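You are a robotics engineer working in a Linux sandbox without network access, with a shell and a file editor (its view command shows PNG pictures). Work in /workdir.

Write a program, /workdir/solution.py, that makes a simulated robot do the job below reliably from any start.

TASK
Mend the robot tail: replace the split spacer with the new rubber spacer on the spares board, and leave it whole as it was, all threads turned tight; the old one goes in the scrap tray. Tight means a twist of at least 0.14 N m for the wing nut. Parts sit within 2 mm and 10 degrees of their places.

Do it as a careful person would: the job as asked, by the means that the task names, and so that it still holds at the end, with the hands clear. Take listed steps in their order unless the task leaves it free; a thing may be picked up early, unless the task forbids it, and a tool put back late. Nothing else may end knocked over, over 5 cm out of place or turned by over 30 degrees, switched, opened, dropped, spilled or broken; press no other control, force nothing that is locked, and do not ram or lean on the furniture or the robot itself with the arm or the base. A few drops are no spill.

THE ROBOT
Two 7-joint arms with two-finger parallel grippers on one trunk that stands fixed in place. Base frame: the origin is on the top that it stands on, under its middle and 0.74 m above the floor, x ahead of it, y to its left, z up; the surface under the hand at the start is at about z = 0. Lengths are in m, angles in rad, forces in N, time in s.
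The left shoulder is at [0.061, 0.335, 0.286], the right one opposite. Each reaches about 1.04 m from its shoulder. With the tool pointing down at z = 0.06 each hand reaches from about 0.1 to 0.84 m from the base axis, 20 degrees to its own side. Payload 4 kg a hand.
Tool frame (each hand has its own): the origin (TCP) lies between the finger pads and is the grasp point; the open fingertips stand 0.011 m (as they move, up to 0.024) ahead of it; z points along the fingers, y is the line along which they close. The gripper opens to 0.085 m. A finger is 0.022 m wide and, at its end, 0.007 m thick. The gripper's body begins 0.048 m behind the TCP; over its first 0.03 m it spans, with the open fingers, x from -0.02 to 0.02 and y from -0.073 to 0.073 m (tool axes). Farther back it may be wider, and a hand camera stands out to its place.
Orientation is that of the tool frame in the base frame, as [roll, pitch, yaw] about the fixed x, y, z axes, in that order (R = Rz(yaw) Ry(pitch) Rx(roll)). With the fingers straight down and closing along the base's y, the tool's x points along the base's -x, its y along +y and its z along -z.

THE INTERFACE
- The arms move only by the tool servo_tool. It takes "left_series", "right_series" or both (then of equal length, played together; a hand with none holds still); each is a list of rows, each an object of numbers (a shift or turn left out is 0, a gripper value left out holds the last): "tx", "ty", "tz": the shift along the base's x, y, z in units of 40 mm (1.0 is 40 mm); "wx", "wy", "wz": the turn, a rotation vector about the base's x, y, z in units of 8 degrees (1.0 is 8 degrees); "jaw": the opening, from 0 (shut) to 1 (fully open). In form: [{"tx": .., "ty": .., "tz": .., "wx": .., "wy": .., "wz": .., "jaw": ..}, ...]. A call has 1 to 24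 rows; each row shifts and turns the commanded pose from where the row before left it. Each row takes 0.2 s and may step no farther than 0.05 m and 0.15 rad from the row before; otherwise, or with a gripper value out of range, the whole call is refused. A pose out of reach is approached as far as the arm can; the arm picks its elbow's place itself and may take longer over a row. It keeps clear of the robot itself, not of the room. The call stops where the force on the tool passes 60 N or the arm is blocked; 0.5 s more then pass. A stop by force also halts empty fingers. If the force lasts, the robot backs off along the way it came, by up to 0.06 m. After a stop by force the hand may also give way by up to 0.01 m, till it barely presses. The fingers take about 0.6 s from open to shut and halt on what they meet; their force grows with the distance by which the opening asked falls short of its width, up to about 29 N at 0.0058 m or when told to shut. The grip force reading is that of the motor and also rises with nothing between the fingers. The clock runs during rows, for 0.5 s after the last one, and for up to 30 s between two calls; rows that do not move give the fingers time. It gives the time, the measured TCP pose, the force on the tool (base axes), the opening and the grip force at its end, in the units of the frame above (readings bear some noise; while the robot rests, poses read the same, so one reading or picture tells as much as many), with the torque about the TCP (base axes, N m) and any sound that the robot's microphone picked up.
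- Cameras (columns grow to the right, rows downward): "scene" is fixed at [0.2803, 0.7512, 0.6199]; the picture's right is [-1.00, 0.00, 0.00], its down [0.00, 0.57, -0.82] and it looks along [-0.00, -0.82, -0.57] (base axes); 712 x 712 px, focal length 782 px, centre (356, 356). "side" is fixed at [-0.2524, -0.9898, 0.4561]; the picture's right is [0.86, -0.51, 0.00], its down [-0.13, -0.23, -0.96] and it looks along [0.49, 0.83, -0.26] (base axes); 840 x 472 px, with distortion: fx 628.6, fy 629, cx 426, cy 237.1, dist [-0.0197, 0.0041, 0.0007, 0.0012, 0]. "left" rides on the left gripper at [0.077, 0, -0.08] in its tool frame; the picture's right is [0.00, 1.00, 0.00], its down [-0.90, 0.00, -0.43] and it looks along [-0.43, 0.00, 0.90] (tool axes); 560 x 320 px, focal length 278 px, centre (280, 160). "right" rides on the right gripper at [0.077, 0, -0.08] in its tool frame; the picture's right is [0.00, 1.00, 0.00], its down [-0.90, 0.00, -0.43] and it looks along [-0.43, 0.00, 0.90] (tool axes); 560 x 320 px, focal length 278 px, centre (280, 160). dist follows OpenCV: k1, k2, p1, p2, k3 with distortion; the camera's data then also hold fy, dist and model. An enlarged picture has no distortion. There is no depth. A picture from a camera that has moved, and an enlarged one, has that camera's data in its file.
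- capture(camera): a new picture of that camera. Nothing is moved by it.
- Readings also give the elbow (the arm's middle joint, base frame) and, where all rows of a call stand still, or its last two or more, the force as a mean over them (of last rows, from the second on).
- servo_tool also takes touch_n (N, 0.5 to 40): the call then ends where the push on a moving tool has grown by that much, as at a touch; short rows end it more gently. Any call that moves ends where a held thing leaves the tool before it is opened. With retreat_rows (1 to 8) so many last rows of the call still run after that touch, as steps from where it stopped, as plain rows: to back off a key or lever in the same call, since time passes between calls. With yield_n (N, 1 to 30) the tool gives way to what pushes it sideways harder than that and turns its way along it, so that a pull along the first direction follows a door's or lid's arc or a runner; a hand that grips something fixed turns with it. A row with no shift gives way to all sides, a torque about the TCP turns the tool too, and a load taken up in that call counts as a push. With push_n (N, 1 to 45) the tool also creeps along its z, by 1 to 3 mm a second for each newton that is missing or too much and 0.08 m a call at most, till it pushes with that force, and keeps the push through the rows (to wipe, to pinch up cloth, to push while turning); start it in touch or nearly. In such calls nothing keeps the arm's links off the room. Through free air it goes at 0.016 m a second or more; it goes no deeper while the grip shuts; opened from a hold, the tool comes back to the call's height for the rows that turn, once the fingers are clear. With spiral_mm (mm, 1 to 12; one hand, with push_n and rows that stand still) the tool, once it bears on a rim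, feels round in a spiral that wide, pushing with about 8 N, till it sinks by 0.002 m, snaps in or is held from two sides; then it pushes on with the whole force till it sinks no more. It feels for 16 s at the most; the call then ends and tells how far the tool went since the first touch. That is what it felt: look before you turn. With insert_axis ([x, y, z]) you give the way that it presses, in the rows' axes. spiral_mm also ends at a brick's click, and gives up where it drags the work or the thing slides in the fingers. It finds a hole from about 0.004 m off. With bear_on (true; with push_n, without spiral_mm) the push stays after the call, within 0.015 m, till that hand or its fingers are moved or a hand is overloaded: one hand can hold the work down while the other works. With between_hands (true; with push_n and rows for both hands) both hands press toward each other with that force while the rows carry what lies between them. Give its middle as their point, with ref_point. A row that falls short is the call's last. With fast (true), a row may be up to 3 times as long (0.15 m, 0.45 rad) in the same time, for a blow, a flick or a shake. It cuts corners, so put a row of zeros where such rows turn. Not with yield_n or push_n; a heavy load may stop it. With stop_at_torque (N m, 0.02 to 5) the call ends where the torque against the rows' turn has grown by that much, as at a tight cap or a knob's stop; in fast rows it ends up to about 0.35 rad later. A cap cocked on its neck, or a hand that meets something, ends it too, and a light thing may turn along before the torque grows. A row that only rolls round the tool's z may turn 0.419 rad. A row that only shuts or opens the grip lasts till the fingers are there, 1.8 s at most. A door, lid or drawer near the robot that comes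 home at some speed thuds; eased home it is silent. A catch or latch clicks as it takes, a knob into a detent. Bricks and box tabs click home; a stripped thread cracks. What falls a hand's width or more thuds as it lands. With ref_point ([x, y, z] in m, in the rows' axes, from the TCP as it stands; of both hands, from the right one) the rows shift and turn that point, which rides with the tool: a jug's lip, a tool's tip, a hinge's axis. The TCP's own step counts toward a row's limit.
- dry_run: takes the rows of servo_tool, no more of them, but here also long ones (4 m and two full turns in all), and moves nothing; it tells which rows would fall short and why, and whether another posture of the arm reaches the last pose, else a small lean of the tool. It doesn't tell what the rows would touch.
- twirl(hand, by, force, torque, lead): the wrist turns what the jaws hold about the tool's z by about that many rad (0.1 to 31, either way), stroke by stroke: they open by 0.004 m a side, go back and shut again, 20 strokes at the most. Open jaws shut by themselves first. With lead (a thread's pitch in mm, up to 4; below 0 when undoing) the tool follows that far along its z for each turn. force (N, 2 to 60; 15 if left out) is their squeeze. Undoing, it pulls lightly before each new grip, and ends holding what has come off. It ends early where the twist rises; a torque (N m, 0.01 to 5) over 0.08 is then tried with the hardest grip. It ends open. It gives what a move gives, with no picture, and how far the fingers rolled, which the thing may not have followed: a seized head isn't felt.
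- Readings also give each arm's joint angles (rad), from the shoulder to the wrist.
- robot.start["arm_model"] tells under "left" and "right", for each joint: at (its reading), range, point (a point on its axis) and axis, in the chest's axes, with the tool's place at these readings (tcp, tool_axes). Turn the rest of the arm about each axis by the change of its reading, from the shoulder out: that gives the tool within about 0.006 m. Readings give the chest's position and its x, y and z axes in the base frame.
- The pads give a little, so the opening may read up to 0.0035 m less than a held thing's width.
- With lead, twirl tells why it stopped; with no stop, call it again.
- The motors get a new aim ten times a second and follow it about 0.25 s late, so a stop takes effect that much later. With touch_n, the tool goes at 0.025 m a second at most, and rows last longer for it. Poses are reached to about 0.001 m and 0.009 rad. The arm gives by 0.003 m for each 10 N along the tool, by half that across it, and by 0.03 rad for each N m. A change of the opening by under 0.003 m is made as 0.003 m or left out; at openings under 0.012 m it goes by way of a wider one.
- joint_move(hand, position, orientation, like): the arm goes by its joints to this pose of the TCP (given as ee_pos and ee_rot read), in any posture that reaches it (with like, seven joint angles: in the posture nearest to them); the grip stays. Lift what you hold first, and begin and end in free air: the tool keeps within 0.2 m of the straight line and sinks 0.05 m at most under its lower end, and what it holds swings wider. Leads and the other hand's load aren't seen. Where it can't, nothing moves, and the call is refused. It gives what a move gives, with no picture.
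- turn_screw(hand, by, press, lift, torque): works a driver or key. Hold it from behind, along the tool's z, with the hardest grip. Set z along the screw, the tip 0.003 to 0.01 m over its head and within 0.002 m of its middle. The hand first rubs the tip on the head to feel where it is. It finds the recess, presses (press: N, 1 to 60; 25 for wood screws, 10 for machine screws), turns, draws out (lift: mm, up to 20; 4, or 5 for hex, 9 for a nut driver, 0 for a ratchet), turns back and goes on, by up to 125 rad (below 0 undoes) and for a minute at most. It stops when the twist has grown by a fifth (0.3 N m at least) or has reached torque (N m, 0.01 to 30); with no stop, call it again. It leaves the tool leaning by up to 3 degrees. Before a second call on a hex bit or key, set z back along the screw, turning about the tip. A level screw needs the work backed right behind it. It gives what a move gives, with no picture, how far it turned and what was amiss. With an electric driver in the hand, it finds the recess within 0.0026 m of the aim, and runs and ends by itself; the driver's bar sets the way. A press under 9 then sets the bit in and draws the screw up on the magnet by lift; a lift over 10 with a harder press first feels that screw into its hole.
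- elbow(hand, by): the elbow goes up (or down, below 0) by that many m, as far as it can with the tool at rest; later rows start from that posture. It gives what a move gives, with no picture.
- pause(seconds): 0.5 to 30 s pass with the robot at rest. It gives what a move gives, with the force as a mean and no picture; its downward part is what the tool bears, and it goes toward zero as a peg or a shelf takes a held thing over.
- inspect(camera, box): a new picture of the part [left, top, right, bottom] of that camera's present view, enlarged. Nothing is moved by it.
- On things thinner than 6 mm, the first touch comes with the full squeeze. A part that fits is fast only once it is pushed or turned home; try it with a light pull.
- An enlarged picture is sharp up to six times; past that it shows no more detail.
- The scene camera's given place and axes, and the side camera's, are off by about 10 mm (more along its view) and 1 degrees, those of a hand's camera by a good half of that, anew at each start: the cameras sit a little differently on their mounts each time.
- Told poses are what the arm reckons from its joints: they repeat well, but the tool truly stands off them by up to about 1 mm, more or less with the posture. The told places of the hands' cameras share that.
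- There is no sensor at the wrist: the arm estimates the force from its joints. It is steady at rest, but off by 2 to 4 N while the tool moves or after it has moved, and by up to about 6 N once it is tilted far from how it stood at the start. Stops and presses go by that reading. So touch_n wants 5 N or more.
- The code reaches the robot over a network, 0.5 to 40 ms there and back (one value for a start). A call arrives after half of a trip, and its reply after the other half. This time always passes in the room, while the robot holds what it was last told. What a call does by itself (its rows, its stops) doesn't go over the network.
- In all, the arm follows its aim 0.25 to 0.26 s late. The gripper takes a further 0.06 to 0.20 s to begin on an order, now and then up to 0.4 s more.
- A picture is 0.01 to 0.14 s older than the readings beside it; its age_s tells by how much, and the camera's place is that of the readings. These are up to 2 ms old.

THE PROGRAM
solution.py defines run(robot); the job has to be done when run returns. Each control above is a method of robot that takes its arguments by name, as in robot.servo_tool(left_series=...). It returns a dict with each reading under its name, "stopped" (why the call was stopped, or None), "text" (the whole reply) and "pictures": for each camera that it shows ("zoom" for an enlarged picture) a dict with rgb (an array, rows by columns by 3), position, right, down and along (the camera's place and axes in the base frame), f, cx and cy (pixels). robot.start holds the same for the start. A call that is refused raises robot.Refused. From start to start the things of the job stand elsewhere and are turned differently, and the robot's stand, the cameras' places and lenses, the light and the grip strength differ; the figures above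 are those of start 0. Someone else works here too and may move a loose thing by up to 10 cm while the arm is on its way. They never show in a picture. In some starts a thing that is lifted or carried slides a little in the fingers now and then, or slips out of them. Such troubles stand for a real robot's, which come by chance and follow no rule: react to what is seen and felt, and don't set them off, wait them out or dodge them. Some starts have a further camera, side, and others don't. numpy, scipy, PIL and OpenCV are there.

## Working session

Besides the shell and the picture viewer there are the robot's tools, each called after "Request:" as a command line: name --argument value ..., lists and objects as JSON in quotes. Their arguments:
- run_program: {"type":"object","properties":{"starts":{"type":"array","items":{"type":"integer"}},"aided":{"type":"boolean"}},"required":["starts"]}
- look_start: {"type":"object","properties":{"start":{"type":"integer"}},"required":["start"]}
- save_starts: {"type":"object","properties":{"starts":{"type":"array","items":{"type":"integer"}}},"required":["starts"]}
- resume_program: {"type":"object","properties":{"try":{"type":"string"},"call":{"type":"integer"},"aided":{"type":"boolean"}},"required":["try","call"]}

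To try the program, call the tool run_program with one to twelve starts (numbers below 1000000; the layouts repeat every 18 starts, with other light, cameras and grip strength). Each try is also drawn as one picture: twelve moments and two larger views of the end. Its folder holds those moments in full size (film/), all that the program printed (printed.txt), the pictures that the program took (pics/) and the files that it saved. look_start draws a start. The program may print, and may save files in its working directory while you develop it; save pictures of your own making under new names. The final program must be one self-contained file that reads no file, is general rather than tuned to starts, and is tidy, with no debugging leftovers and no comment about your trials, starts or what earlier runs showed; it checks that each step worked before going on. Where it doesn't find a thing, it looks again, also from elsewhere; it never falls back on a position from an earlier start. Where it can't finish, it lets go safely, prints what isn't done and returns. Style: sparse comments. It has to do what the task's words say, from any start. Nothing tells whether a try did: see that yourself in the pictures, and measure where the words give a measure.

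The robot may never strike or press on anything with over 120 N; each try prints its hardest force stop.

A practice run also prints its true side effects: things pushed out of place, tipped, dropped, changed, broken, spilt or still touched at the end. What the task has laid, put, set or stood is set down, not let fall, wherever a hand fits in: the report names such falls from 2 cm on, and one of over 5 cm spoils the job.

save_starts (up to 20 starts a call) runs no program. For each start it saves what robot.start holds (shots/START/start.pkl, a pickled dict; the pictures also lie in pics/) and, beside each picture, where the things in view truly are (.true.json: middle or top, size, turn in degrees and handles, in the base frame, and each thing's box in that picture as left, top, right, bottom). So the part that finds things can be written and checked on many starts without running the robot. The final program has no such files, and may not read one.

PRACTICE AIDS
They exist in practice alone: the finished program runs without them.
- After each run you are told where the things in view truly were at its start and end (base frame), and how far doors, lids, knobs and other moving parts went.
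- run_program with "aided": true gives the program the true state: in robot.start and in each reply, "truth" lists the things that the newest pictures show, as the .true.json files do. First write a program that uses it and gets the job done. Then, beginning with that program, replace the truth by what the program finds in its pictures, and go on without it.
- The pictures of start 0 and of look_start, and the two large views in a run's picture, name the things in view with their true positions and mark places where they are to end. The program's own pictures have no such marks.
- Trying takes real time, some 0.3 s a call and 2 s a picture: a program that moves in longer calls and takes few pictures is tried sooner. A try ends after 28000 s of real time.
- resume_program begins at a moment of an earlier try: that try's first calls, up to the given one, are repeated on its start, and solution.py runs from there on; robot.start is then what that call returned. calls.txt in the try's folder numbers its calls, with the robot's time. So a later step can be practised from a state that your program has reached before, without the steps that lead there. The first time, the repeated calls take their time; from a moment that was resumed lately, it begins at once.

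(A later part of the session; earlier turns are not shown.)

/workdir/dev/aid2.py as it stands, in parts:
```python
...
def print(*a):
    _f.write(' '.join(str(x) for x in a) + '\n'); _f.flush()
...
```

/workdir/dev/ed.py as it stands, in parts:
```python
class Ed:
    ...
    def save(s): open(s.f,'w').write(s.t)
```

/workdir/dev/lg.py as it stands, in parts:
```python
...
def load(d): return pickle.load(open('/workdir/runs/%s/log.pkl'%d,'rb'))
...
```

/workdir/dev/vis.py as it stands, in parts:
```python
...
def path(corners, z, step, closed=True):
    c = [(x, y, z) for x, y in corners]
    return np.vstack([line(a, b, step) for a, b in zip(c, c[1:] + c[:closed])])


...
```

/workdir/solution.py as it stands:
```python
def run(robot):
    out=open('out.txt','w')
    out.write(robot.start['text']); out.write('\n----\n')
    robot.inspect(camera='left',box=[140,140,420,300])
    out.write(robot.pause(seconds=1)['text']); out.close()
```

Request:
resume_program --try "033_start6025" --call 334

```text
start 6025: the program ran to its end; ended at 490 s after 2 calls; force stops 0; side effects: none; picture: runs/034_start6025/film.png
truly, at the start (base frame, m): tail stand middle [0.263, -0.058, 0.088], turned -125.0 degrees; tail segment middle [0.259, -0.063, 0.036], turned -125.0 degrees; rubber spacer middle [0.263, -0.058, 0.049], turned -125.0 degrees; tail segment middle [0.259, -0.063, 0.062], turned -125.0 degrees; rubber spacer middle [0.263, -0.058, 0.075], turned -125.0 degrees; tail segment middle [0.259, -0.063, 0.088], turned -125.0 degrees; rubber spacer middle [0.214, 0.171, 0.013], turned -17.0 degrees; tail segment middle [0.259, -0.063, 0.113], turned -125.0 degrees; rubber spacer middle [0.263, -0.058, 0.126], turned -125.0 degrees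; tail segment middle [0.259, -0.064, 0.139], turned -125.0 degrees; wing nut middle [0.263, -0.058, 0.157], turned -125.0 degrees; tail tip middle [0.263, -0.058, 0.184], turned -125.0 degrees; split spacer middle [0.263, -0.058, 0.101], turned -125.0 degrees; scrap tray top [0.211, -0.225, 0.004], turned -105.0 degrees; tail leaflet middle [0.481, 0.012, 0.133], turned -89.0 degrees; scrap tray middle [0.211, -0.225, 0.015], turned -105.0 degrees
truly, at the end (base frame, m): tail stand middle [0.263, -0.058, 0.088], turned -124.0 degrees; tail segment middle [0.259, -0.063, 0.036], turned -124.0 degrees; rubber spacer middle [0.263, -0.058, 0.049], turned -124.0 degrees; tail segment middle [0.259, -0.063, 0.062], turned -124.0 degrees; rubber spacer middle [0.263, -0.058, 0.075], turned -124.0 degrees; tail segment middle [0.259, -0.063, 0.088], turned -124.0 degrees; rubber spacer middle [0.263, -0.059, 0.101], turned -19.0 degrees; tail segment middle [0.316, -0.24, 0.008], turned -118.0 degrees; rubber spacer middle [0.148, -0.133, 0.005], turned -120.0 degrees; tail segment middle [0.181, 0.046, 0.008], turned -120.0 degrees; wing nut middle [0.136, -0.012, 0.008], turned -13.0 degrees; tail tip middle [0.284, 0.075, 0.017], turned -122.0 degrees; split spacer middle [0.212, -0.225, 0.009], turned -90.0 degrees; scrap tray top [0.211, -0.225, 0.004], turned -105.0 degrees; scrap tray middle [0.211, -0.225, 0.015], turned -105.0 degrees; tail leaflet middle [0.481, 0.012, 0.133], turned -89.0 degrees
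```

```bash
cd /workdir && sed -n 320,345p runs/033_start6025/calls.txt | cut -c1-260; cat runs/033_start6025/printed.txt | head -40
```

```text
320 471.3 s servo_tool
321 472.4 s servo_tool
322 474.5 s servo_tool
323 474.5 s inspect
324 474.7 s dry_run
325 474.7 s dry_run
326 478.2 s servo_tool
327 480.5 s servo_tool
328 481.4 s servo_tool
329 481.4 s inspect
330 482.4 s servo_tool
331 485.4 s servo_tool
332 486.3 s servo_tool
333 487.6 s servo_tool
334 488.7 s servo_tool
335 490.2 s pause
336 491.3 s servo_tool
337 494.2 s servo_tool
338 494.3 s dry_run
339 497.1 s servo_tool
340 498.0 s servo_tool
341 498.0 s capture
342 498.2 s dry_run
343 499.6 s servo_tool
344 501.9 s servo_tool
345 501.9 s inspect
```

```bash
cd /workdir && cp solution.py dev/probe.py && cp dev/final_033.py solution.py && cat runs/034_start6025/out.txt; grep -n "def " dev/ctl.py
```

```text
time_s: 488.7
left_ee_pos: [0.3241, -0.1809, 0.028]
left_ee_rot: [3.137, 0.004, -2.089]
left_contact_force: [0.0, 0.9, 1.7]
left_mean force: [-0.13, 0.9, 1.56]
left_moment: [-0.13, 0.0, 0.14]
left_grip_width: 0.0
left_finger_force: 22.3
left_joint angles: [0.696, 1.101, -0.834, 1.321, 0.841, 1.089, 0.445]
left_elbow: [0.3511, 0.0961, 0.4809]
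right_ee_pos: [0.2797, -0.6203, 0.4196]
right_ee_rot: [3.14, 0.004, 2.148]
right_contact_force: [0.6, 1.0, -1.1]
right_mean force: [0.6, 0.99, -1.16]
right_moment: [-0.09, 0.17, 0.14]
right_grip_width: 0.0851
right_finger_force: 0.0
right_joint angles: [-1.873, 0.469, -1.567, 1.344, 0.48, 1.766, 2.557]
right_elbow: [-0.0058, -0.503, 0.664]
left joints allow a turn about the tool's z of: [2.793, -4.712]
chest position: [0.0, -0.0001, 0.286]
chest axes: [[1.0, 0.0, 0.0], [0.0, 1.0, 0.0], [0.0, 0.0, 1.0]]
----
time_s: 490.2
left_ee_pos: [0.3241, -0.1809, 0.028]
left_ee_rot: [3.137, 0.004, -2.089]
left_contact_force: [-0.1, 0.9, 1.5]
left_mean force: [-0.14, 0.89, 1.57]
left_moment: [-0.13, -0.02, 0.15]
left_grip_width: 0.0
left_finger_force: 23.0
left_joint angles: [0.696, 1.101, -0.834, 1.321, 0.841, 1.089, 0.445]
left_elbow: [0.3511, 0.0961, 0.4809]
right_ee_pos: [0.2797, -0.6203, 0.4196]
right_ee_rot: [3.14, 0.004, 2.148]
right_contact_force: [0.7, 1.1, -1.2]
right_mean force: [0.62, 0.99, -1.17]
right_moment: [-0.08, 0.2, 0.15]
right_grip_width: 0.0851
right_finger_force: 0.1
right_joint angles: [-1.873, 0.469, -1.567, 1.344, 0.48, 1.766, 2.557]
right_elbow: [-0.0058, -0.503, 0.664]
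chest position: [0.0, -0.0001, 0.286]
chest axes: [[1.0, 0.0, 0.0], [0.0, 1.0, 0.0], [0.0, 0.0, 1.0]]20:def hand_pose(p, twist, pitch=0.0):
24:def raised(T, dz):
28:def at_height(T, z):
32:def swing_twist(T):
38:def level(T):
44:    def __init__(self, robot, side):
50:    def read(self, reply):
57:    def easy_twist(self, T):
62:    def twist(self, T):
66:    def strain(self, T):
80:    def between(self, start, goal, step, turn):
90:    def rows(self, poses):
98:    def can_reach(self, *goals):
103:    def push(self, goal, step=0.04, turn=0.143, **options):
117:    def move(self, goal, **pace):
126:    def settle(self, goal, **pace):
134:    def feel(self, z, force=7, step=0.005, slack=2 * MM):
143:    def jaws(self, width):
147:def finger_points(width):
154:def hand_points(width, margin=MARGIN):
171:def tint(rgb):
176:def morph(mask, how, size):
180:def blobs(mask, least):
186:def hull(points, shape):
192:def depth_in(mask):
196:def distance_to(p):
203:    def __init__(self, views):
210:    def far_edge(self):
214:    def classify(self, rgb):
219:    def labels(self, view, known=()):
227:    def note(self, view, known, lasting=False):
237:    def outline(self, label):
241:    def covers(self, label, p):
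244:    def heights(self, margin):
251:    def room(self):
255:    def stand_place(self, views):
281:    def __init__(self, name, shape, width, seat, colour, period=None, tips=2.5 * MM, pitch=0.0, leans=(), slack=0.55, purity=0.75):
292:    def middle(self):
296:    def stands(self):
300:    def is_low(self):
304:    def upside_down(self):
308:    def heading(self):
312:    def bottom(self, T):
315:    def points(self, T=None):
318:    def leeway(self, sigma):
321:    def grip(self, turn, pitch=0.0, tips=None):
327:    def grips(self):
342:    def side_grips(self):
354:    def at_origin(self, R):
359:    def poses_near(self, T, eye):
366:    def rests(self, xy):
377:    def __init__(self, robot):
398:    def loose_parts(self, but=None):
401:    def terrain(self, target=None, tail=True, margin=MARGIN):
419:    def clearance(self, T, H, points):
424:    def choose(self, options, H, width, margin=MARGIN):
436:    def routes(self, goal):
443:        def across(start, end):
455:    def travel(self, goal):
462:    def rise(self, z):
471:    def take_posture(self):
481:    def hover(self, p, z, turn=0.0):
493:    def picture(self, points=None, margin=0.012):
508:    def known_things(self, view, but=None):
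517:    def map_table(self):
522:    def survey(self):
530:    def move_stand(self, T):
536:    def occluders(self, view):
539:    def fit_plate(self, view, T, yaws, span):
544:    def fin_side(self, views, T):
549:    def rough_stand(self, views):
553:    def calibrate(self, stand):
574:    def fit_mount(self, views, found, stand):
578:        def sights(x):
586:        def errors(x):
599:    def see_stand(self):
621:    def see_rod(self):
629:    def looks_right(self, view, part, score, T, others=()):
638:    def stands_out(self, view, part, score, T):
655:    def fit(self, view, part, guesses, span, sigma, others=(), afresh=False):
668:    def over_plate(self, part, T):
671:    def floors(self, part, T):
676:    def see(self, part):
690:    def levelled(self, part, T):
697:    def see_hold(self):
717:    def find_on_tail(self, part):
736:    def candidates(self, view, part):
749:    def likely_places(self, part, views):
770:    def find(self, part, views=()):
793:    def see_tray(self):
814:    def seats(self, part):
820:    def goals(self, part, place):
827:    def approach(self, part, goals=()):
843:    def descend(self, T):
852:    def holds(self, part):
855:    def check_hold(self):
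859:    def take(self, part, goals):
890:    def fetch(self, part):
912:    def topple(self, part):
926:    def draw_off(self, part):
942:    def release(self, spread=0.014):
947:    def set_down(self, place, ground=0.0, spread=0.014):
963:    def unload(self):
975:    def resting(self, part):
983:    def free_spot(self, part):
1003:    def regrip_strain(self, part, place, H):
1008:    def lay_aside(self, part):
1024:    def scrap(self, part):
1036:    def put_on(self, part):
1065:    def slide_down(self, part, goal):
1080:    def press_tip(self, home):
1091:    def nut_hand(self, twist, dz=0.0):
1094:    def grip_wings(self, direction):
1107:    def turn_nut(self, twist, by):
1113:    def spin_nut(self, angle):
1127:    def see_wings(self):
1135:    def look_down_on_nut(self, turns):
1149:    def snug_nut(self):
1164:    def tighten_nut(self):
1189:    def screw_down(self, attempt):
1207:    def seated(self, part):
1212:    def in_tray(self, part):
1215:    def recover(self):
1230:    def keep_trying(self, step, tries=8):
1245:    def bring(self, part, place, is_there):
1246:        def step(attempt):
1266:    def prepare(self):
1273:        def step(attempt):
1286:    def steps(self):
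1297:    def withdraw(self):
1299:        def step(attempt):
1306:def run(robot):
```

```bash
cd /workdir && sed -n 40,146p dev/ctl.py; sed -n 810,1065p dev/ctl.py
```

```text
    return hand_pose(T[:3, 3], swing_twist(T)[1])


class Arm:
    def __init__(self, robot, side):
        self.robot, self.side = robot, side
        self.shoulder = np.add(robot.start['chest position'], robot.start['arm_model'][side]['point'][1])
        self.read(robot.start)
        self.aim = self.T

    def read(self, reply):
        value = lambda name: reply[self.side + '_' + name]
        self.T = pose(value('ee_pos'), Rotation.from_euler('xyz', value('ee_rot')).as_matrix())
        self.force, self.torque = np.array(value('contact_force')), value('moment')[2]
        self.width, self.squeeze, self.text = value('grip_width'), value('finger_force'), reply['text']
        self.time, self.roll = reply['time_s'], value('joint angles')[6]  #DEV

    def easy_twist(self, T):
        """The twist at which the wrist's roll is in the middle of its range."""
        wrist = apply(T, -WRIST * Z) - self.shoulder
        return np.arctan2(wrist[1], wrist[0]) + PI

    def twist(self, T):
        middle = self.easy_twist(T)
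        return middle + wrap(swing_twist(T)[1] - middle)

    def strain(self, T):
        """How awkward a pose is for the arm; infinite where it is out of reach."""
        wrist = apply(T, -WRIST * Z) - self.shoulder
        d, roll = norm(wrist), self.twist(T) - self.easy_twist(T)
        if not 0.255 < d < 0.715 or abs(roll) > 2.55:
            return np.inf
        side = np.cross(Z, wrist) / norm(wrist[:2])
        elbow = rot(-side * np.arccos((UPPER_ARM ** 2 + d * d - FOREARM ** 2) / (2 * UPPER_ARM * d))) @ wrist * UPPER_ARM / d
        bend = np.arctan2(np.cross(wrist - elbow, T[:3, 2]) @ side, (wrist - elbow) @ T[:3, 2])
        cramped = max(0, 0.3 - d) * 10 + max(0, d - 0.67) * 10 + max(0, 0.25 - bend) + max(0, bend - 1.7) * 4
        from_other_arm = norm(wrist[:2] + (0, 2 * self.shoulder[1]))
        aslant = abs(T[:3, 2] @ side)
        return 0.3 * (roll / 2) ** 4 + 2 * aslant ** 2 + 25 * max(0, aslant - 0.5) ** 2 + cramped + max(0, 0.19 - from_other_arm) * 40

    def between(self, start, goal, step, turn):
        (s0, t0), (s1, t1) = swing_twist(start), swing_twist(goal)
        by = wrap(t1 - t0)
        if abs(by) > 0.5 and self.side == 'left':
            by = self.twist(goal) - self.twist(start)
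        shift = goal[:3, 3] - start[:3, 3]
        n = int(np.ceil(max(norm(shift) / step, (norm(s1 - s0) + abs(by)) / turn)))
        share = np.cumsum(np.r_[0.5, np.ones(n - 1), 0.5, 0.15] if n > 1 else [0.7, 0.3])
        return [pose(start[:3, 3] + f * shift, rot(s0 + f * (s1 - s0)) @ rot(Z * (t0 + f * by)) @ DOWN) for f in share / share[-1]]

    def rows(self, poses):
        T, rows = self.aim, []
        for goal in poses:
            shift, turn = np.round(goal[:3, 3] - T[:3, 3], 4), np.round(rotvec(goal[:3, :3] @ T[:3, :3].T), 3)
            T = pose(T[:3, 3] + shift, rot(turn) @ T[:3, :3])
            rows.append(dict(zip(('tx', 'ty', 'tz', 'wx', 'wy', 'wz'), np.r_[shift / 0.04, turn / np.radians(8)].tolist())))
        return {self.side + '_series': rows}, T

    def can_reach(self, *goals):
        legs = [self.between(a, b, 0.3, 0.9) for a, b in zip((self.aim,) + goals, goals)]
        poses = [T for leg in legs for T in leg[:-2] + leg[-1:]]
        return len(poses) <= 24 and 'fall short' not in self.robot.dry_run(**self.rows(poses)[0])['text']

    def push(self, goal, step=0.04, turn=0.143, **options):
        """Go toward the goal; False if a touch ended the move."""
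        poses = self.between(self.aim, goal, step, turn)
        for i in range(0, len(poses), 24):
            rows, end = self.rows(poses[i:i + 24])
            reply = self.robot.servo_tool(**rows, **options)
            self.read(reply)
            self.aim = self.T if reply['stopped'] else end
            if reply['stopped']:
                if 'as was asked' not in reply['stopped']:
                    raise Mishap(reply['stopped'])
                return False
        return True

    def move(self, goal, **pace):
        """A move through free air."""
        self.push(goal, **pace)
        error = self.T[:3, 3] - goal[:3, 3]
        if norm(error) > 0.005 or norm(rotvec(self.T[:3, :3] @ goal[:3, :3].T)) > 0.04:
            self.aim = self.T
            raise OutOfReach('the hand fell short of its goal')
        self.aim = pose(0.4 * error) @ self.aim

    def settle(self, goal, **pace):
        """A move through free air that ends within a third of a millimetre sideways."""
        self.move(goal, **pace)
        for _ in range(2):
            if norm(self.T[:2, 3] - goal[:2, 3]) > 0.35 * MM:
                self.aim = pose(self.T[:3, 3], self.aim[:3, :3])
                self.push(goal)

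    def feel(self, z, force=7, step=0.005, slack=2 * MM):
        """Go straight up or down to z; stops at a touch that lasts. Tells how far it fell short."""
        while True:
            before = self.T[2, 3]
            arrived = self.push(at_height(self.aim, z), step=step, touch_n=force)
            short = abs(self.T[2, 3] - z)
            if arrived or short < slack or abs(self.T[2, 3] - before) < 1.5 * MM:
                return short

    def jaws(self, width):
        self.read(self.robot.servo_tool(**{self.side + '_series': [{'jaw': float(min(width / 0.085, 1))}]}))


        raise Mishap('the scrap tray is not to be found')

    # ------------------------------------------------------------ taking and setting down

    def seats(self, part):
        """The poses that a part may have on the tail, each with its cost."""
        turns = [0] if part.period == 2 * PI else TURNS
        cost = lambda turn: 2 * abs(wrap(turn, PI / 2)) if part.shape is SPACER else 0.3 * abs(turn) if part.period else 0
        return [(cost(turn), self.stand @ upright((0, 0), part.seat, turn)) for turn in turns]

    def goals(self, part, place):
        """Some of the poses in which a part may end, to judge its grips by."""
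        if place == self.put_on:
            return [T for _, T in self.seats(part)[::3]]
        tray = GRID[self.table.outline(TRAY)]
        return [upright(tray.mean(0), 0, turn) for turn in TURNS[::3]] if place == self.scrap and len(tray) else []

    def approach(self, part, goals=()):
        """Bring the open hand over a part and measure it from there; gives the grip."""
        for _ in range(3):
            later = lambda G: min([self.arm.strain(goal @ G) for goal in goals] + [5]) if goals and part.stands else 0
            to_rod = Z * 0 if part.is_low or part.on_tail else apply(inv(part.pose), self.stand[:3, 3]) * (1, 1, 0)
            options = [(cost + later(G) + 1000 * abs(to_rod @ G[:3, 1]), part.pose @ G) for cost, G in part.grips()]
            T = self.choose(options, self.terrain(part, part.is_low), part.width)
            was = part.pose
            self.travel(raised(T, 0.055) if part.is_low else at_height(T, 0.245))
            self.arm.jaws(part.width + 0.014)
            if not self.see(part):
                self.find(part)
            elif norm(part.pose[:3, 3] - was[:3, 3]) < 0.006 and norm(rotvec((inv(was) @ part.pose)[:3, :3])) < 0.12:
                return inv(was) @ T
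        raise Mishap('the %s does not stay in its place' % part.name)

    def descend(self, T):
        """Lower the open fingers round a part."""
        self.arm.move(at_height(T, self.arm.aim[2, 3]))
        if self.arm.feel(T[2, 3] + 0.008) > 0.003:
            raise Mishap('something is under the fingers')
        self.arm.settle(raised(T, 0.006))
        if self.arm.feel(T[2, 3], step=0.003) > 2.5 * MM:
            raise Mishap('something is under the fingers')

    def holds(self, part):
        return -0.0045 < self.arm.width - part.width < 0.0015 and self.arm.squeeze > 3

    def check_hold(self):
        if not self.holds(self.held):
            raise Mishap('the %s has left the fingers' % self.held.name)

    def take(self, part, goals):
        arm = self.arm
        if part is self.nut and part.on_tail:
            self.spin_nut(2 * PI * max(1, round((THREAD_START - part.pose[2, 3]) / PITCH) + 0.3))
        if part.is_low and self.table.covers(TRAY, part.middle):
            self.tray = self.see_tray()
        for cramped in (False, True):
            try:
                if part.disc and not part.stands:
                    self.topple(part)
                grip = self.approach(part, goals)
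                break
            except NoRoom:
                if cramped or not part.is_low:
                    raise
                self.fetch(part)
        self.descend(part.pose @ grip)
        arm.jaws(part.width - 0.0045 if part.shape is SPACER else 0)
        note('gripped', part.name, arm.width, arm.squeeze, (inv(part.pose @ grip) @ arm.T)[:3, 3], arm.force)  #DEV
        if not self.holds(part):
            raise Mishap('the fingers missed the %s' % part.name)
        if not part.period:
            part.pose = part.pose @ upright((0, 0), 0, np.arctan2(-grip[0, 1], grip[1, 1]))
        self.held, self.in_hand = part, inv(arm.T) @ part.pose
        self.in_hand[1, 3] -= apply(self.in_hand, part.shape.middle)[1]
        if part.on_tail:
            self.draw_off(part)
        else:
            arm.move(raised(arm.aim, 0.04), step=0.012)
        self.check_hold()

    def fetch(self, part):
        """Grab a part anyhow where there is no room for a proper grip, and put it in the open."""
        arm, points, options = self.arm, part.points(), []
        frame, width = upright(part.middle, max(0, points[:, 2].min())), 2 * part.shape.radius
        H, hand = self.terrain(part), hand_points(width + 0.006)
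        for turn, pitch, tips, back in product(TURNS, np.arange(-4, 5) * 0.22, (1.5 * MM, 4 * MM), (-0.006, 0, 0.006)):
            T = frame @ part.grip(turn, pitch, tips) @ pose(X * back)
            tight = min(6, -300 * min(0, self.clearance(T, H, hand)))
            options.append((2 * abs(pitch) + 300 * tips + 200 * abs(back) + 50 * np.ptp(points @ T[:3, 1]) + tight, T))
        T = self.choose(options, self.terrain(part, margin=0), width - 0.008, margin=0)
        self.travel(raised(T, 0.055))
        arm.jaws(width + 0.006)
        self.descend(T)
        arm.jaws(0)
        note('fetched', part.name, arm.width)  #DEV
        if arm.width < 0.003:
            raise Mishap('the fingers missed the %s' % part.name)
        self.held, self.in_hand = part, inv(arm.T) @ part.pose
        arm.move(raised(arm.aim, 0.04), step=0.012)
        self.unload()
        self.find(part)

    def topple(self, part):
        """Push over a disc that stands on its rim."""
        arm, H = self.arm, self.terrain(part)
        frames = [upright(part.middle, part.middle[2] + 0.006, part.heading + turn) for turn in (0, PI)]
        frames = [F for F in frames if not H[distance_to(apply(F, 0.025 * X)) < 0.025].any()]
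        T = self.choose([(0, F @ hand_pose((-0.023, 0, reach_of(0)), turn)) for F in frames for turn in (-PI / 2, PI / 2)], H, 0)
        self.travel(raised(T, 0.04))
        arm.jaws(0)
        self.descend(T)
        arm.push(pose(1.1 * (part.middle - T[:3, 3]) * (1, 1, 0)) @ T, step=0.005, touch_n=8)
        arm.move(raised(arm.aim, 0.05), step=0.02)
        arm.jaws(0.05)
        self.find(part)

    def draw_off(self, part):
        arm, start, load = self.arm, self.arm.aim, self.arm.force[2]
        clear = start[2, 3] + ROD_TOP + 0.012 - part.pose[2, 3]
        if part is self.tip:
            arm.push(raised(start, 0.012), step=0.004)
            free = arm.force[2] > load - 8
        else:
            free = arm.feel(clear, force=8) < 0.004
        note('drawn', free, arm.force, arm.text[-40:])  #DEV
        if not free:
            arm.feel(start[2, 3])
            self.release()
            raise Mishap('the %s sticks on the rod' % part.name)
        part.on_tail = False
        arm.move(at_height(arm.aim, clear + 0.01), step=0.015)

    def release(self, spread=0.014):
        self.held.pose = self.arm.T @ self.in_hand
        width, self.held = max(self.held.width, self.arm.width), None
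        self.arm.jaws(width + spread)

    def set_down(self, place, ground=0.0, spread=0.014):
        """Lower the held part from over its place till the ground bears it, and let go."""
        arm, part = self.arm, self.held
        self.travel(raised(place @ inv(self.in_hand), 0.05))
        self.see_hold()
        goal = place @ inv(self.in_hand)
        goal = raised(goal, max(0, ground - apply(goal, finger_points(arm.width))[:, 2].min()))
        arm.move(raised(goal, 0.04))
        short = arm.feel(goal[2, 3] - 0.004, force=6, step=0.004, slack=0.007)
        note('set down', part.name, short - 0.004, arm.force)  #DEV
        if short > (0.008 if place[2, 2] > 0.99 else 0.012):
            raise Mishap('something is under the %s' % part.name)
        self.release(spread)
        part.pose = self.levelled(part, part.pose)
        arm.move(raised(arm.aim, 0.055), step=0.02)

    def unload(self):
        """Let go just over the bare table, however the part may sit in the fingers."""
        arm, part = self.arm, self.held
        self.in_hand = inv(part.grip(0))
        goal = self.free_spot(part) @ inv(self.in_hand)
        self.travel(raised(goal, 0.05))
        arm.feel(goal[2, 3], force=6, step=0.004, slack=0.007)
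        for _ in range(2):
            arm.jaws(arm.width + 0.003)
        self.release(0.01)
        arm.move(raised(arm.aim, 0.055), step=0.02)

    def resting(self, part):
        """How to set the held part down: upright, as nearly so as the hand can lean, or else as it lay."""
        pitch = np.arctan2(self.in_hand[0, 2], -self.in_hand[2, 2])
        lean = np.clip(pitch, *LEAN)
        if abs(pitch - lean) > part.slack and not part.upside_down:
            return part.at_origin(rot(-Z * part.heading) @ part.pose[:3, :3])
        return np.eye(4) if pitch == lean else part.at_origin((hand_pose((0, 0, 0), 0, lean) @ self.in_hand)[:3, :3])

    def free_spot(self, part):
        room, H = self.table.room(), self.terrain()
        reach = distance_to(self.arm.shoulder)
        for other in self.loose_parts():
            room = np.minimum(room, distance_to(other.middle) - (0.04 if other is self.new else 0.022))
        tail = distance_to(self.stand[:3, 3])
        cost = tail + 4 * np.maximum(0, 0.055 - room) + 2 * np.maximum(0, 0.3 - reach) + 2 * np.maximum(0, reach - 0.6)
        cost[(room < 0.038) | (tail < 0.135) | (reach < 0.255) | (reach > 0.7) | (GRID[..., 0] < 0.135)] = np.inf
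        options, now = [], self.arm.twist(self.arm.aim)
        rest = self.resting(part)
        for _ in range(5 if self.in_hand[2, 2] < -0.9 else 20):
            best = np.unravel_index(cost.argmin(), cost.shape)
            for place in (upright(GRID[best], 0, turn) for turn in TURNS):
                T = place @ rest @ inv(self.in_hand)
                later = self.regrip_strain(part, place, H) if rest[2, 2] < 0.7 else 0
                options.append((10 * cost[best] + 0.1 * abs(self.arm.twist(T) - now) + later, T))
            cost[distance_to(GRID[best]) < 0.04] = np.inf
        lowest = apply(rest @ inv(self.in_hand), finger_points(part.width))[:, 2].min()
        return self.choose(options, H + min(lowest, 0) - 0.003, part.width) @ self.in_hand

    def regrip_strain(self, part, place, H):
        """How awkward it would be to stand up a part that lies along this place's x."""
        T = place @ part.grip(PI, LEAN[0], MM)
        return min(20, 2 * self.arm.strain(T)) if self.clearance(T, cv2.dilate(H, np.ones((7, 7))), hand_points(part.width + 0.014)) > 0 else 20

    def lay_aside(self, part):
        for _ in range(3):
            try:
                place = self.free_spot(part)
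            except NoRoom:
                self.unload()
                raise
            goal = place @ inv(self.in_hand)
            self.travel(at_height(goal, 0.2) @ pose(-0.02 * X))
            self.map_table()
            if self.table.room()[distance_to(place[:3, 3]) < CELL].max() > 0.033:
                break
        self.set_down(place)
        if not self.see(part):
            self.find(part)

    def scrap(self, part):
        tray = self.tray = self.see_tray()
        poses = [tray @ upright((0, 0), 0, turn) @ inv(self.in_hand) for turn in TURNS]
        H = self.terrain()
        H[self.table.outline(TRAY) & (abs(apply(inv(tray), GRID)[..., :2]) > (0.06, 0.05)).any(-1)] = 0
        goal = self.choose([(3 * abs(T[:3, 1] @ tray[:3, 1]), T) for T in poses], H - 0.008, part.width - 0.006)
        self.set_down(goal @ self.in_hand, tray[2, 3], 0.008)
        if not self.see(part):
            self.find(part)

    # ------------------------------------------------------------ putting together

    def put_on(self, part):
        arm = self.arm
        options = [(cost, seat @ inv(self.in_hand)) for cost, seat in self.seats(part)]
        seat = inv(self.stand) @ self.choose(options, self.terrain(tail=False), part.width) @ self.in_hand
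        goal = lambda z, shift=0: at_height(pose(shift * np.ones(3)) @ self.stand @ seat, z) @ inv(self.in_hand)
        for forward, sideways in ((0, 0), (0, 0), (1.2, 0), (-1.2, 0), (0, 1.2), (0, -1.2)):
            ahead = np.cross(goal(0)[:3, 1], -Z)
            look = goal(ROD_TOP + 0.038, -0.035 * ahead)
            self.travel(look @ pose(R=rot(Y * max(0, -np.arcsin(look[2, 0])))))
            self.see_hold()
            if apply(inv(self.in_hand), finger_points(arm.width))[:, 2].min() < -1.5 * MM:
                self.lay_aside(part)
                raise Mishap('the %s has slid in the fingers' % part.name)
            self.see_rod()
            shift = (forward * ahead + sideways * goal(0)[:3, 1]) * MM
            arm.move(goal(ROD_TOP + 0.016, shift), step=0.02)
            arm.settle(goal(ROD_TOP + 0.004, shift), step=0.01)
            if self.press_tip(goal(part.seat)) if part is self.tip else self.slide_down(part, goal):
                part.on_tail = True
                self.release()
                part.pose = at_height(self.stand @ seat, THREAD_START if part is self.nut else part.seat)
                arm.move(at_height(arm.aim, 0.245), step=0.02)
                if not self.see(part):
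                    self.find(part)
                return
            arm.feel(goal(ROD_TOP + 0.015)[2, 3], force=10)
            self.check_hold()
        raise Mishap('the %s does not go onto the rod' % part.name)

    def slide_down(self, part, goal):
```

```bash
cd /workdir && sed -n 1065,1330p dev/ctl.py; ls runs/033_start6025 runs/033_start6025/pics | head -120
```

```text
    def slide_down(self, part, goal):
        arm = self.arm
        rest = THREAD_START if part is self.nut else part.seat
        bottom = goal(rest)[2, 3] - 0.003
        above = arm.feel(bottom, force=6, step=0.004, slack=4.5 * MM) - 0.003
        note('slid', part.name, above, arm.force)  #DEV
        enough = 0.012 if part.shape is SPACER else 0.003
        for turn in (0.05, -0.1, 0.05):
            if above < enough - 1.5 * MM or rest + above > ROD_TOP - 0.003:
                break
            arm.push(self.stand @ upright((0, 0), 0, turn) @ inv(self.stand) @ arm.aim)
            above = arm.feel(bottom, force=9, step=0.003, slack=4.5 * MM) - 0.003
            note('slid', part.name, above, arm.force)  #DEV
        return above < enough

    def press_tip(self, home):
        arm = self.arm
        for _ in range(2):
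            arm.push(at_height(arm.aim, home[2, 3] - 0.006), step=0.003, touch_n=20)
            note('pressed', arm.T[2, 3] - home[2, 3], arm.force, arm.text[-60:])  #DEV
            if 'snap' in arm.text or arm.T[2, 3] < home[2, 3] + 1.5 * MM:
                return True
        return False

    # ------------------------------------------------------------ the wing nut

    def nut_hand(self, twist, dz=0.0):
        return hand_pose(np.r_[self.stand[:2, 3], self.nut.pose[2, 3] + dz + self.nut.tips + reach_of(self.nut.width)], twist)

    def grip_wings(self, direction):
        """Grip the wing tips where the wrist has room to turn this way; gives the twist and the room."""
        arm, nut = self.arm, self.nut
        first = arm.easy_twist(self.nut_hand(0)) - direction * 2.2
        twist = first + direction * ((direction * (yaw_of(nut.pose) + PI / 2 - first) + 0.02) % PI - 0.02)
        arm.jaws(0.05)
        arm.move(self.nut_hand(twist), turn=0.25)
        arm.settle(self.nut_hand(twist))
        arm.jaws(0)
        if abs(arm.width - nut.width) > 0.0015:
            raise Mishap('the fingers missed the wings')
        return twist, min(PI, 4.4 - abs(twist - first))

    def turn_nut(self, twist, by):
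        lead = by / (2 * PI) * PITCH
        self.arm.push(self.nut_hand(twist + by, lead * (2 if by < 0 else 1)))
        z = np.clip(self.nut.pose[2, 3] + lead, self.nut.seat, THREAD_START)
        self.nut.pose = upright(self.stand[:2, 3], z, twist + by - PI / 2)

    def spin_nut(self, angle):
        """Turn the nut on the rod, half a turn a stroke; above zero undoes it."""
        arm, direction = self.arm, np.sign(angle)
        grip = self.approach(self.nut)
        self.descend(self.nut.pose @ grip)
        while abs(angle) > 0.01:
            twist, room = self.grip_wings(direction)
            by = direction * min(room, abs(angle))
            self.turn_nut(twist, by)
            angle -= by
            note('stroke', angle / 2 / PI, arm.width, arm.torque, arm.force, arm.roll)  #DEV
        arm.jaws(0.05)
        arm.move(at_height(arm.aim, 0.245), step=0.02)

    def see_wings(self):
        """The yaws of the nut and of the stand, seen past the fingers; None if they aren't clear."""
        view = self.picture(np.vstack([self.nut.points(), apply(self.stand, PLATE.marks[:, :3] * MM)]), 0.004)
        guesses = [self.nut.pose @ upright((0, 0), 0, yaw) for yaw in (0, 0.15, 0.3)]
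        T = self.fit(view, self.nut, guesses, 0.002, (0.002, 0.002, 5e-4, 1e-3, 1e-3, 0.2), [(ROD, self.stand)])
        score, stand = self.fit_plate(view, self.stand, (-0.2, -0.1, 0), 0.004)
        return None if T is None or score < 0.3 else np.array([yaw_of(T), yaw_of(stand)])

    def look_down_on_nut(self, turns):
        """The yaws of the nut, which may have made one of these turns, and of the stand, seen from above."""
        nut = self.nut
        self.arm.move(at_height(self.arm.aim, 0.245), step=0.02)
        self.see_stand()
        view = self.picture(nut.points(), 0.016)
        guesses = [nut.pose @ upright((0, 0), 0, yaw) for yaw in turns]
        T = self.fit(view, nut, guesses, 0.003, (0.003, 0.003, 0.001, 0.02, 0.02, 0.2), [(ROD, self.stand)])
        if T is None or T[2, 3] > nut.seat + 3 * MM:
            raise Mishap('the wing nut has not run down the thread')
        nut.pose = upright(T[:2, 3], nut.seat, yaw_of(T))
        self.move_stand(upright(T[:2, 3], 0, yaw_of(self.stand)))
        return np.array([yaw_of(T), yaw_of(self.stand)])

    def snug_nut(self):
        """One stroke in small steps; True once the nut lags behind the fingers or takes the stand along."""
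        self.descend(self.nut.pose @ self.approach(self.nut))
        twist, room = self.grip_wings(-1)
        first, stopped = self.see_wings(), False
        for turned in np.arange(0.2, room, 0.2):
            self.turn_nut(twist - turned + 0.2, -0.2)
            now = self.see_wings()
            stopped = first is None or now is None or wrap(now[0] - first[0] + turned, PI) > 0.075 or wrap(now[1] - first[1]) < -0.04
            note('  lag', None if first is None or now is None else np.degrees(wrap(now - first + (turned, 0), PI)), self.arm.torque)  #DEV
            if stopped:
                break
        self.arm.jaws(0.05)
        return stopped

    def tighten_nut(self):
        """Bear on the wings' faces in short strokes; True once the nut holds against more than the twist asked."""
        arm, nut = self.arm, self.nut
        before = self.look_down_on_nut((0, 0.15, 0.3))
        for _ in range(4):
            middle = arm.easy_twist(self.nut_hand(0)) + 0.3
            twist = middle + wrap(yaw_of(nut.pose) - middle, PI)
            self.descend(self.nut_hand(twist, MM))
            arm.jaws(0)
            if abs(arm.width - HUB) > 1.5 * MM:
                raise Mishap('the fingers missed the hub of the wing nut')
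            arm.push(self.nut_hand(twist - 0.47, MM), turn=0.07)
            held = arm.torque
            arm.jaws(0.05)
            held -= arm.torque
            after = self.look_down_on_nut(np.arange(5) * -0.12)
            nut_turn, stand_turn = wrap(before - after, PI)
            note('tighten', held, np.degrees(nut_turn), np.degrees(stand_turn))  #DEV
            if nut_turn - stand_turn > 0.3:
                return False
            if held > 1.7 * TIGHT or held > TIGHT and stand_turn > 0.04:
                return True
            before = after
        return False

    def screw_down(self, attempt):
        nut, turns = self.nut, FREE_TURNS
        if attempt:
            self.find(nut)
            if not self.seated(nut):
                self.bring(nut, self.put_on, self.seated)
            turns = (nut.pose[2, 3] - nut.seat) / PITCH - 0.6
        if turns > 0.2:
            self.spin_nut(-2 * PI * turns)
        self.look_down_on_nut([0])
        for _ in range(8):
            if self.snug_nut() and self.tighten_nut():
                return
            self.arm.move(at_height(self.arm.aim, 0.245), step=0.02)
        raise Mishap('the wing nut does not come tight')

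    # ------------------------------------------------------------ the job

    def seated(self, part):
        rest = THREAD_START if part is self.nut else part.seat
        yaw = wrap(yaw_of(part.pose) - yaw_of(self.stand)) if part.period == 2 * PI else 0
        return part.on_tail and part.pose[2, 3] < rest + 1.8 * MM and part.pose[2, 2] > np.cos(0.14) and abs(yaw) < 0.14

    def in_tray(self, part):
        return self.tray is not None and not part.on_tail and (abs(apply(inv(self.tray), part.middle)) < (0.05, 0.04, 0.02)).all()

    def recover(self):
        """Get clear after a mishap, keeping what is still held."""
        arm = self.arm
        arm.read(self.robot.pause(seconds=1.0))
        arm.aim = arm.T
        if self.held and not self.holds(self.held):
            self.release()
        elif not self.held:
            arm.jaws(max(arm.width, 0.05))
        if arm.aim[0, 3] < 0.08 and arm.aim[2, 3] > 0.1:
            arm.push(pose(X * (0.08 - arm.aim[0, 3])) @ arm.aim, touch_n=8)  # out from beside the robot's post
        if arm.aim[2, 3] < 0.24:
            arm.feel(0.25 if arm.aim[2, 3] > 0.1 else arm.aim[2, 3] + 0.05, force=12)
            arm.aim = arm.T

    def keep_trying(self, step, tries=8):
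        for attempt in range(tries):
            try:
                return step(attempt)
            except self.troubles as mishap:
                note('MISHAP', repr(mishap), '' if isinstance(mishap, Mishap) else _tb.format_exc()[-600:])  #DEV
                last = mishap
                try:
                    self.recover()
                    if attempt % 2 and isinstance(mishap, OutOfReach):
                        self.take_posture()
                except self.troubles:
                    continue
        raise last

    def bring(self, part, place, is_there):
        def step(attempt):
            if attempt and not self.held:
                self.find(part)
                if is_there(part):
                    return
            if not self.held:
                self.take(part, self.goals(part, place))
            for _ in range(5):
                if self.in_hand[2, 2] < (-0.7 if part.shape is SPACER else -0.98):
                    break
                self.lay_aside(part)
                self.take(part, self.goals(part, place))
            else:
                raise Mishap('the %s does not stand up' % part.name)
            place(part)
            if not is_there(part):
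                raise Mishap('the %s did not end in its place' % part.name)
        note('=== bring', part.name, place.__name__)  #DEV
        self.keep_trying(step)

    def prepare(self):
        right = self.other_arm
        right.move(at_height(right.aim, 0.4))
        park = hand_pose((0.28, -0.62, 0.42), 0)
        right.move(hand_pose(park[:3, 3], swing_twist(right.aim)[1] + right.easy_twist(park) - right.easy_twist(right.aim)))
        self.take_posture()

        def step(attempt):
            views = self.survey()
            self.table = Table(views)
            self.calibrate(self.rough_stand(views))
            return views
        views = self.keep_trying(step, 3)
        for part in self.stack + [self.split]:
            part.pose, part.on_tail = raised(self.stand, part.seat), True
        for view in views:
            view.set_mount(self.mount)
            self.table.note(view, self.known_things(view), lasting=True)
        self.keep_trying(lambda attempt: self.find(self.new, views[:2 * (attempt == 0)]), 3)

    def steps(self):
        steps = [('find the tail and the new spacer', self.prepare)]
        for part in self.stack:
            steps.append(('take off the ' + part.name, partial(self.bring, part, self.lay_aside, lambda p: p.is_low)))
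        steps.append(('put the split spacer in the scrap tray', partial(self.bring, self.split, self.scrap, self.in_tray)))
        for part in [self.new] + self.stack[::-1]:
            steps.append(('fit the ' + part.name, partial(self.bring, part, self.put_on, self.seated)))
            if part is self.nut:
                steps.append(('tighten the wing nut', partial(self.keep_trying, self.screw_down, 4)))
        return steps

    def withdraw(self):
        """Set down what is still held and take the hand clear."""
        def step(attempt):
            if self.held:
                self.unload()
            self.rise(0.32)
        self.keep_trying(step, 3)


def run(robot):
    job = Job(robot)
    steps = job.steps()
    try:
        while steps:
            steps[0][1]()
            steps.pop(0)
    except job.troubles as trouble:
        note('GIVE UP', repr(trouble))  #DEV
        print('Stopped: %s. Not done: %s.' % (trouble, '; '.join(name for name, _ in steps)))
    try:
        job.withdraw()
    except job.troubles as trouble:
        print('The hand is not clear: %s.' % trouble)
runs/033_start6025:
calls.txt
film
film.png
pics
printed.txt
solution.py

runs/033_start6025/pics:
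000_left.json
000_left.png
000_right.json
000_right.png
000_scene.json
000_scene.png
000_side.json
000_side.png
008_left.json
008_left.png
012_left.json
012_left.png
015_zoom.json
015_zoom.png
017_zoom.json
017_zoom.png
020_zoom.json
020_zoom.png
022_zoom.json
022_zoom.png
024_zoom.json
024_zoom.png
029_zoom.json
029_zoom.png
036_zoom.json
036_zoom.png
050_left.json
050_left.png
054_zoom.json
054_zoom.png
060_zoom.json
060_zoom.png
066_zoom.json
066_zoom.png
194_zoom.json
194_zoom.png
209_left.json
209_left.png
212_zoom.json
212_zoom.png
217_zoom.json
217_zoom.png
223_zoom.json
223_zoom.png
236_left.json
236_left.png
239_zoom.json
239_zoom.png
244_zoom.json
244_zoom.png
250_zoom.json
250_zoom.png
263_left.json
263_left.png
266_zoom.json
266_zoom.png
271_zoom.json
271_zoom.png
276_zoom.json
276_zoom.png
291_left.json
291_left.png
294_zoom.json
294_zoom.png
300_zoom.json
300_zoom.png
306_zoom.json
306_zoom.png
323_left.json
323_left.png
328_zoom.json
328_zoom.png
334_zoom.json
334_zoom.png
341_zoom.json
341_zoom.png
355_zoom.json
355_zoom.png
356_zoom.json
356_zoom.png
357_zoom.json
357_zoom.png
365_zoom.json
365_zoom.png
371_zoom.json
371_zoom.png
384_left.json
384_left.png
388_zoom.json
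388_zoom.png
393_zoom.json
393_zoom.png
406_zoom.json
406_zoom.png
407_zoom.json
407_zoom.png
408_zoom.json
408_zoom.png
414_zoom.json
414_zoom.png
420_zoom.json
420_zoom.png
432_zoom.json
432_zoom.png
433_zoom.json
433_zoom.png
434_zoom.json
434_zoom.png
442_zoom.json
442_zoom.png
447_zoom.json
```

```bash
cd /workdir && grep -n -E "inspect|capture" runs/033_start6025/calls.txt | sed -n 1,60p | awk '{print $1,$2,$4}' | tr '\n' ';'; echo; ls runs/033_start6025/pics/*.png | xargs -n1 basename | tr '\n' ' '
```

```text
7:7 9.2 capture;10:10 12.6 capture;13:13 16.1 inspect;15:15 17.5 inspect;17:17 20.7 inspect;19:19 23.9 inspect;21:21 25.3 inspect;25:25 29.8 inspect;30:30 36.7 inspect;42:42 51.3 capture;45:45 54.2 inspect;50:50 61.1 inspect;55:55 66.3 inspect;162:162 264.4 inspect;176:176 282.2 capture;179:179 285.3 inspect;184:184 292.3 inspect;189:189 297.1 inspect;201:201 314.5 capture;204:204 317.4 inspect;209:209 324.0 inspect;214:214 329.6 inspect;226:226 347.5 capture;229:229 350.4 inspect;234:234 357.4 inspect;239:239 363.3 inspect;253:253 384.9 capture;256:256 387.9 inspect;261:261 395.2 inspect;267:267 402.1 inspect;283:283 424.2 capture;288:288 429.2 inspect;293:293 436.3 inspect;300:300 444.6 inspect;313:313 460.7 inspect;314:314 461.2 inspect;315:315 461.3 inspect;323:323 474.5 inspect;329:329 481.4 inspect;341:341 498.0 capture;345:345 501.9 inspect;350:350 507.1 inspect;362:362 523.7 inspect;363:363 523.9 inspect;364:364 524.0 inspect;370:370 534.8 inspect;375:375 540.5 inspect;387:387 556.3 inspect;388:388 556.7 inspect;389:389 556.8 inspect;396:396 567.6 inspect;401:401 574.1 inspect;411:411 588.4 inspect;412:412 588.7 inspect;413:413 588.8 inspect;421:421 600.0 inspect;426:426 604.9 inspect;438:438 621.2 inspect;439:439 621.6 inspect;440:440 621.7 inspect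;
000_left.png 000_right.png 000_scene.png 000_side.png 008_left.png 012_left.png 015_zoom.png 017_zoom.png 020_zoom.png 022_zoom.png 024_zoom.png 029_zoom.png 036_zoom.png 050_left.png 054_zoom.png 060_zoom.png 066_zoom.png 194_zoom.png 209_left.png 212_zoom.png 217_zoom.png 223_zoom.png 236_left.png 239_zoom.png 244_zoom.png 250_zoom.png 263_left.png 266_zoom.png 271_zoom.png 276_zoom.png 291_left.png 294_zoom.png 300_zoom.png 306_zoom.png 323_left.png 328_zoom.png 334_zoom.png 341_zoom.png 355_zoom.png 356_zoom.png 357_zoom.png 365_zoom.png 371_zoom.png 384_left.png 388_zoom.png 393_zoom.png 406_zoom.png 407_zoom.png 408_zoom.png 414_zoom.png 420_zoom.png 432_zoom.png 433_zoom.png 434_zoom.png 442_zoom.png 447_zoom.png 457_zoom.png 458_zoom.png 459_zoom.png 468_zoom.png 473_zoom.png 485_zoom.png 486_zoom.png 487_zoom.png 496_zoom.png 501_zoom.png 599_zoom.png 600_zoom.png 604_zoom.png 617_zoom.png 619_zoom.png 621_zoom.png 623_zoom.png 625_zoom.png 627_zoom.png 629_zoom.png 631_zoom.png 633_zoom.png 636_zoom.png 638_zoom.png 640_zoom.png 642_zoom.png 644_zoom.png 646_zoom.png 648_zoom.png 651_zoom.png 652_zoom.png 663_zoom.png 664_zoom.png 669_zoom.png 680_zoom.png 681_zoom.png 682_zoom.png 688_zoom.png 
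```

```bash
cd /workdir && python3 -c "
from PIL import Image, ImageDraw
import json
d='runs/033_start6025/pics/'
ns=['365_zoom','371_zoom','384_left','388_zoom']
W=Image.new('RGB',(1280,900),'white')
for i,n in enumerate(ns):
    im=Image.open(d+n+'.png').convert('RGB'); im.thumbnail((636,446))
    ImageDraw.Draw(im).text((4,4),n,fill='red')
    W.paste(im,((i%2)*640,(i//2)*450))
    j=json.load(open(d+n+'.json')); print(n,{k:j[k] for k in j if k in('position','along','f','cx','cy')})
W.save('/tmp/p6025.png')
"
```

```text
365_zoom {'position': [0.3427, -0.1136, 0.3039], 'along': [-0.5279, 0.3609, -0.7688], 'f': 1145.9, 'cx': 292.4, 'cy': 421.5}
371_zoom {'position': [0.2863, -0.2485, 0.1628], 'along': [0.2106, 0.38, -0.9007], 'f': 712.4, 'cx': 291.5, 'cy': 158.7}
384_left {'position': [0.2865, -0.2489, 0.3596], 'along': [0.2113, 0.3783, -0.9012], 'f': 278.3, 'cx': 280.0, 'cy': 160.0}
388_zoom {'position': [0.2802, -0.3021, 0.1993], 'along': [0.2168, 0.3748, -0.9014], 'f': 999.0, 'cx': 287.2, 'cy': 212.1}
```

View /tmp/p6025.png

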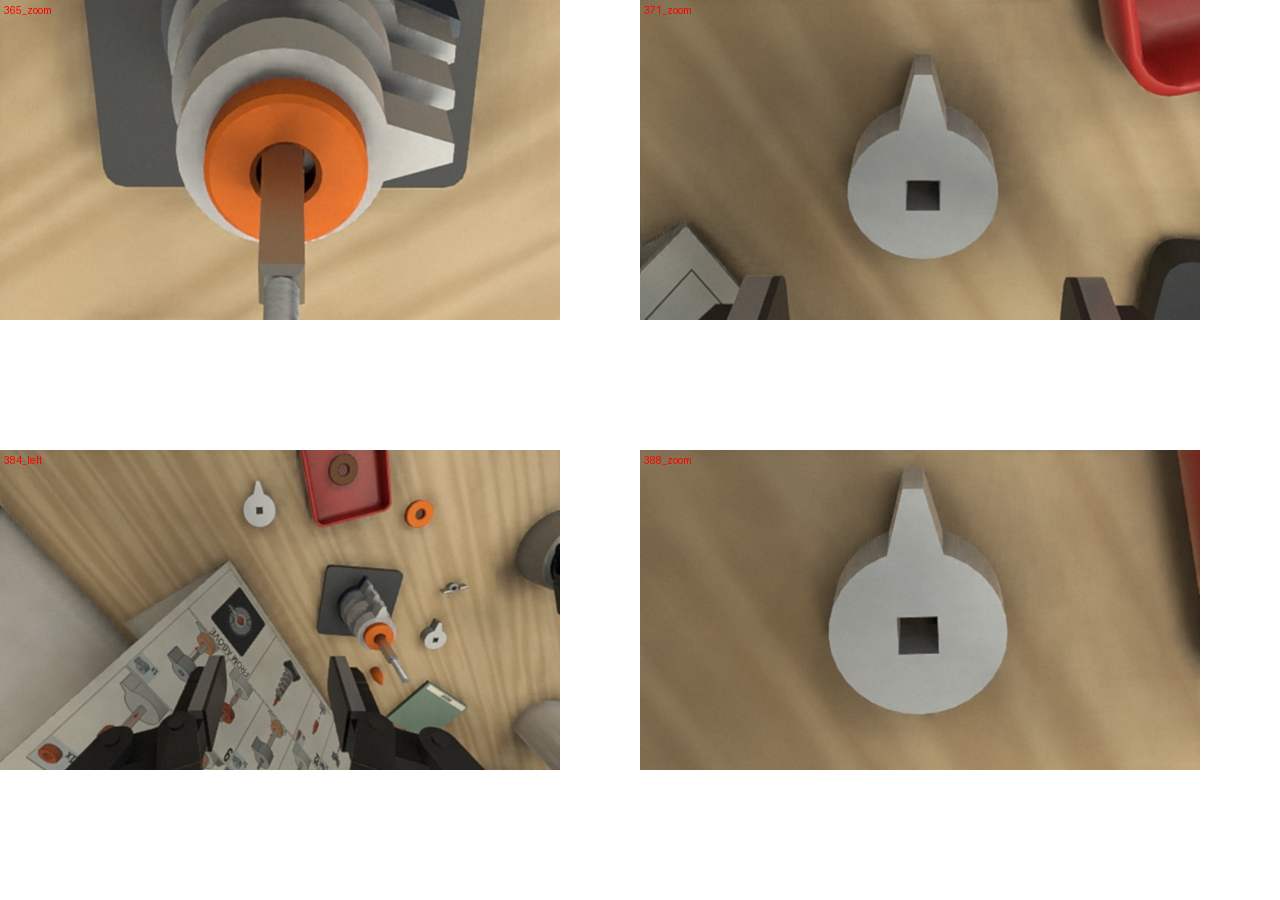

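```bash
cd /workdir && python3 - <<'E'
import json,glob,os,re
for s,c in ((6032,366),(6033,307),(6030,296)):
    d=f'runs/033_start{s}/'
    calls=[l.split() for l in open(d+'calls.txt')]
    pic_calls=[int(l[0]) for l in calls if l[-1] in('inspect','capture')]
    pics=sorted(p for p in glob.glob(d+'pics/*.json') if not os.path.basename(p).startswith('000'))
    print(s,len(pic_calls),len(pics))
    for k,p in zip(pic_calls,pics):
        if c-22<k<c+25:
            j=json.load(open(p)); print('  ',k,os.path.basename(p),j['position'])
    print('   calls:',' '.join(f'{l[0]}:{l[-1][:5]}@{l[1]}' for l in calls if c-8<int(l[0])<c+6))
E
```

```text
6032 98 98
   348 393_zoom.json [0.1564, -0.0626, 0.3199]
   349 394_zoom.json [0.1566, -0.0624, 0.3199]
   350 395_zoom.json [0.1566, -0.0624, 0.3199]
   356 401_zoom.json [0.1411, -0.0957, 0.3251]
   361 407_zoom.json [0.2673, 0.0658, 0.1634]
   373 419_left.json [0.2668, 0.066, 0.3595]
   377 423_zoom.json [0.2951, 0.1173, 0.2001]
   382 428_zoom.json [0.2584, 0.127, 0.1623]
   calls: 359:servo@539.0 360:servo@539.8 361:inspe@539.8 362:servo@540.8 363:servo@543.8 364:servo@544.7 365:servo@546.2 366:servo@547.6 367:pause@549.1 368:servo@550.2 369:servo@553.2 370:dry_r@553.3 371:servo@556.0
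6033 96 96
   286 327_zoom.json [0.2412, -0.049, 0.3224]
   294 336_zoom.json [0.2799, -0.102, 0.2779]
   300 342_zoom.json [0.3624, 0.0849, 0.1632]
   314 357_left.json [0.3617, 0.0847, 0.3601]
   318 361_zoom.json [0.295, 0.1471, 0.2497]
   324 367_zoom.json [0.3049, 0.1297, 0.1438]
   calls: 300:inspe@455.9 301:servo@456.9 302:servo@459.8 303:servo@460.7 304:servo@461.6 305:servo@462.6 306:servo@464.1 307:servo@465.4 308:pause@466.9 309:servo@468.3 310:servo@471.2 311:dry_r@471.3 312:servo@474.1
6030 93 93
   276 316_zoom.json [0.3861, 0.3866, 0.1355]
   288 329_zoom.json [0.3584, -0.0534, 0.3231]
   289 330_zoom.json [0.3585, -0.053, 0.3229]
   290 331_zoom.json [0.3584, -0.053, 0.323]
   303 345_zoom.json [0.3621, -0.0794, 0.3309]
   304 346_zoom.json [0.3621, -0.0794, 0.331]
   309 351_zoom.json [0.1858, -0.1101, 0.1644]
   319 362_zoom.json [0.3545, -0.0445, 0.3238]
   320 363_zoom.json [0.3541, -0.0447, 0.3236]
   calls: 289:inspe@442.3 290:inspe@442.4 291:servo@444.6 292:servo@445.9 293:servo@446.8 294:servo@452.1 295:servo@453.6 296:servo@456.1 297:pause@457.6 298:servo@458.8 299:servo@460.3 300:dry_r@460.4 301:dry_r@460.4
```

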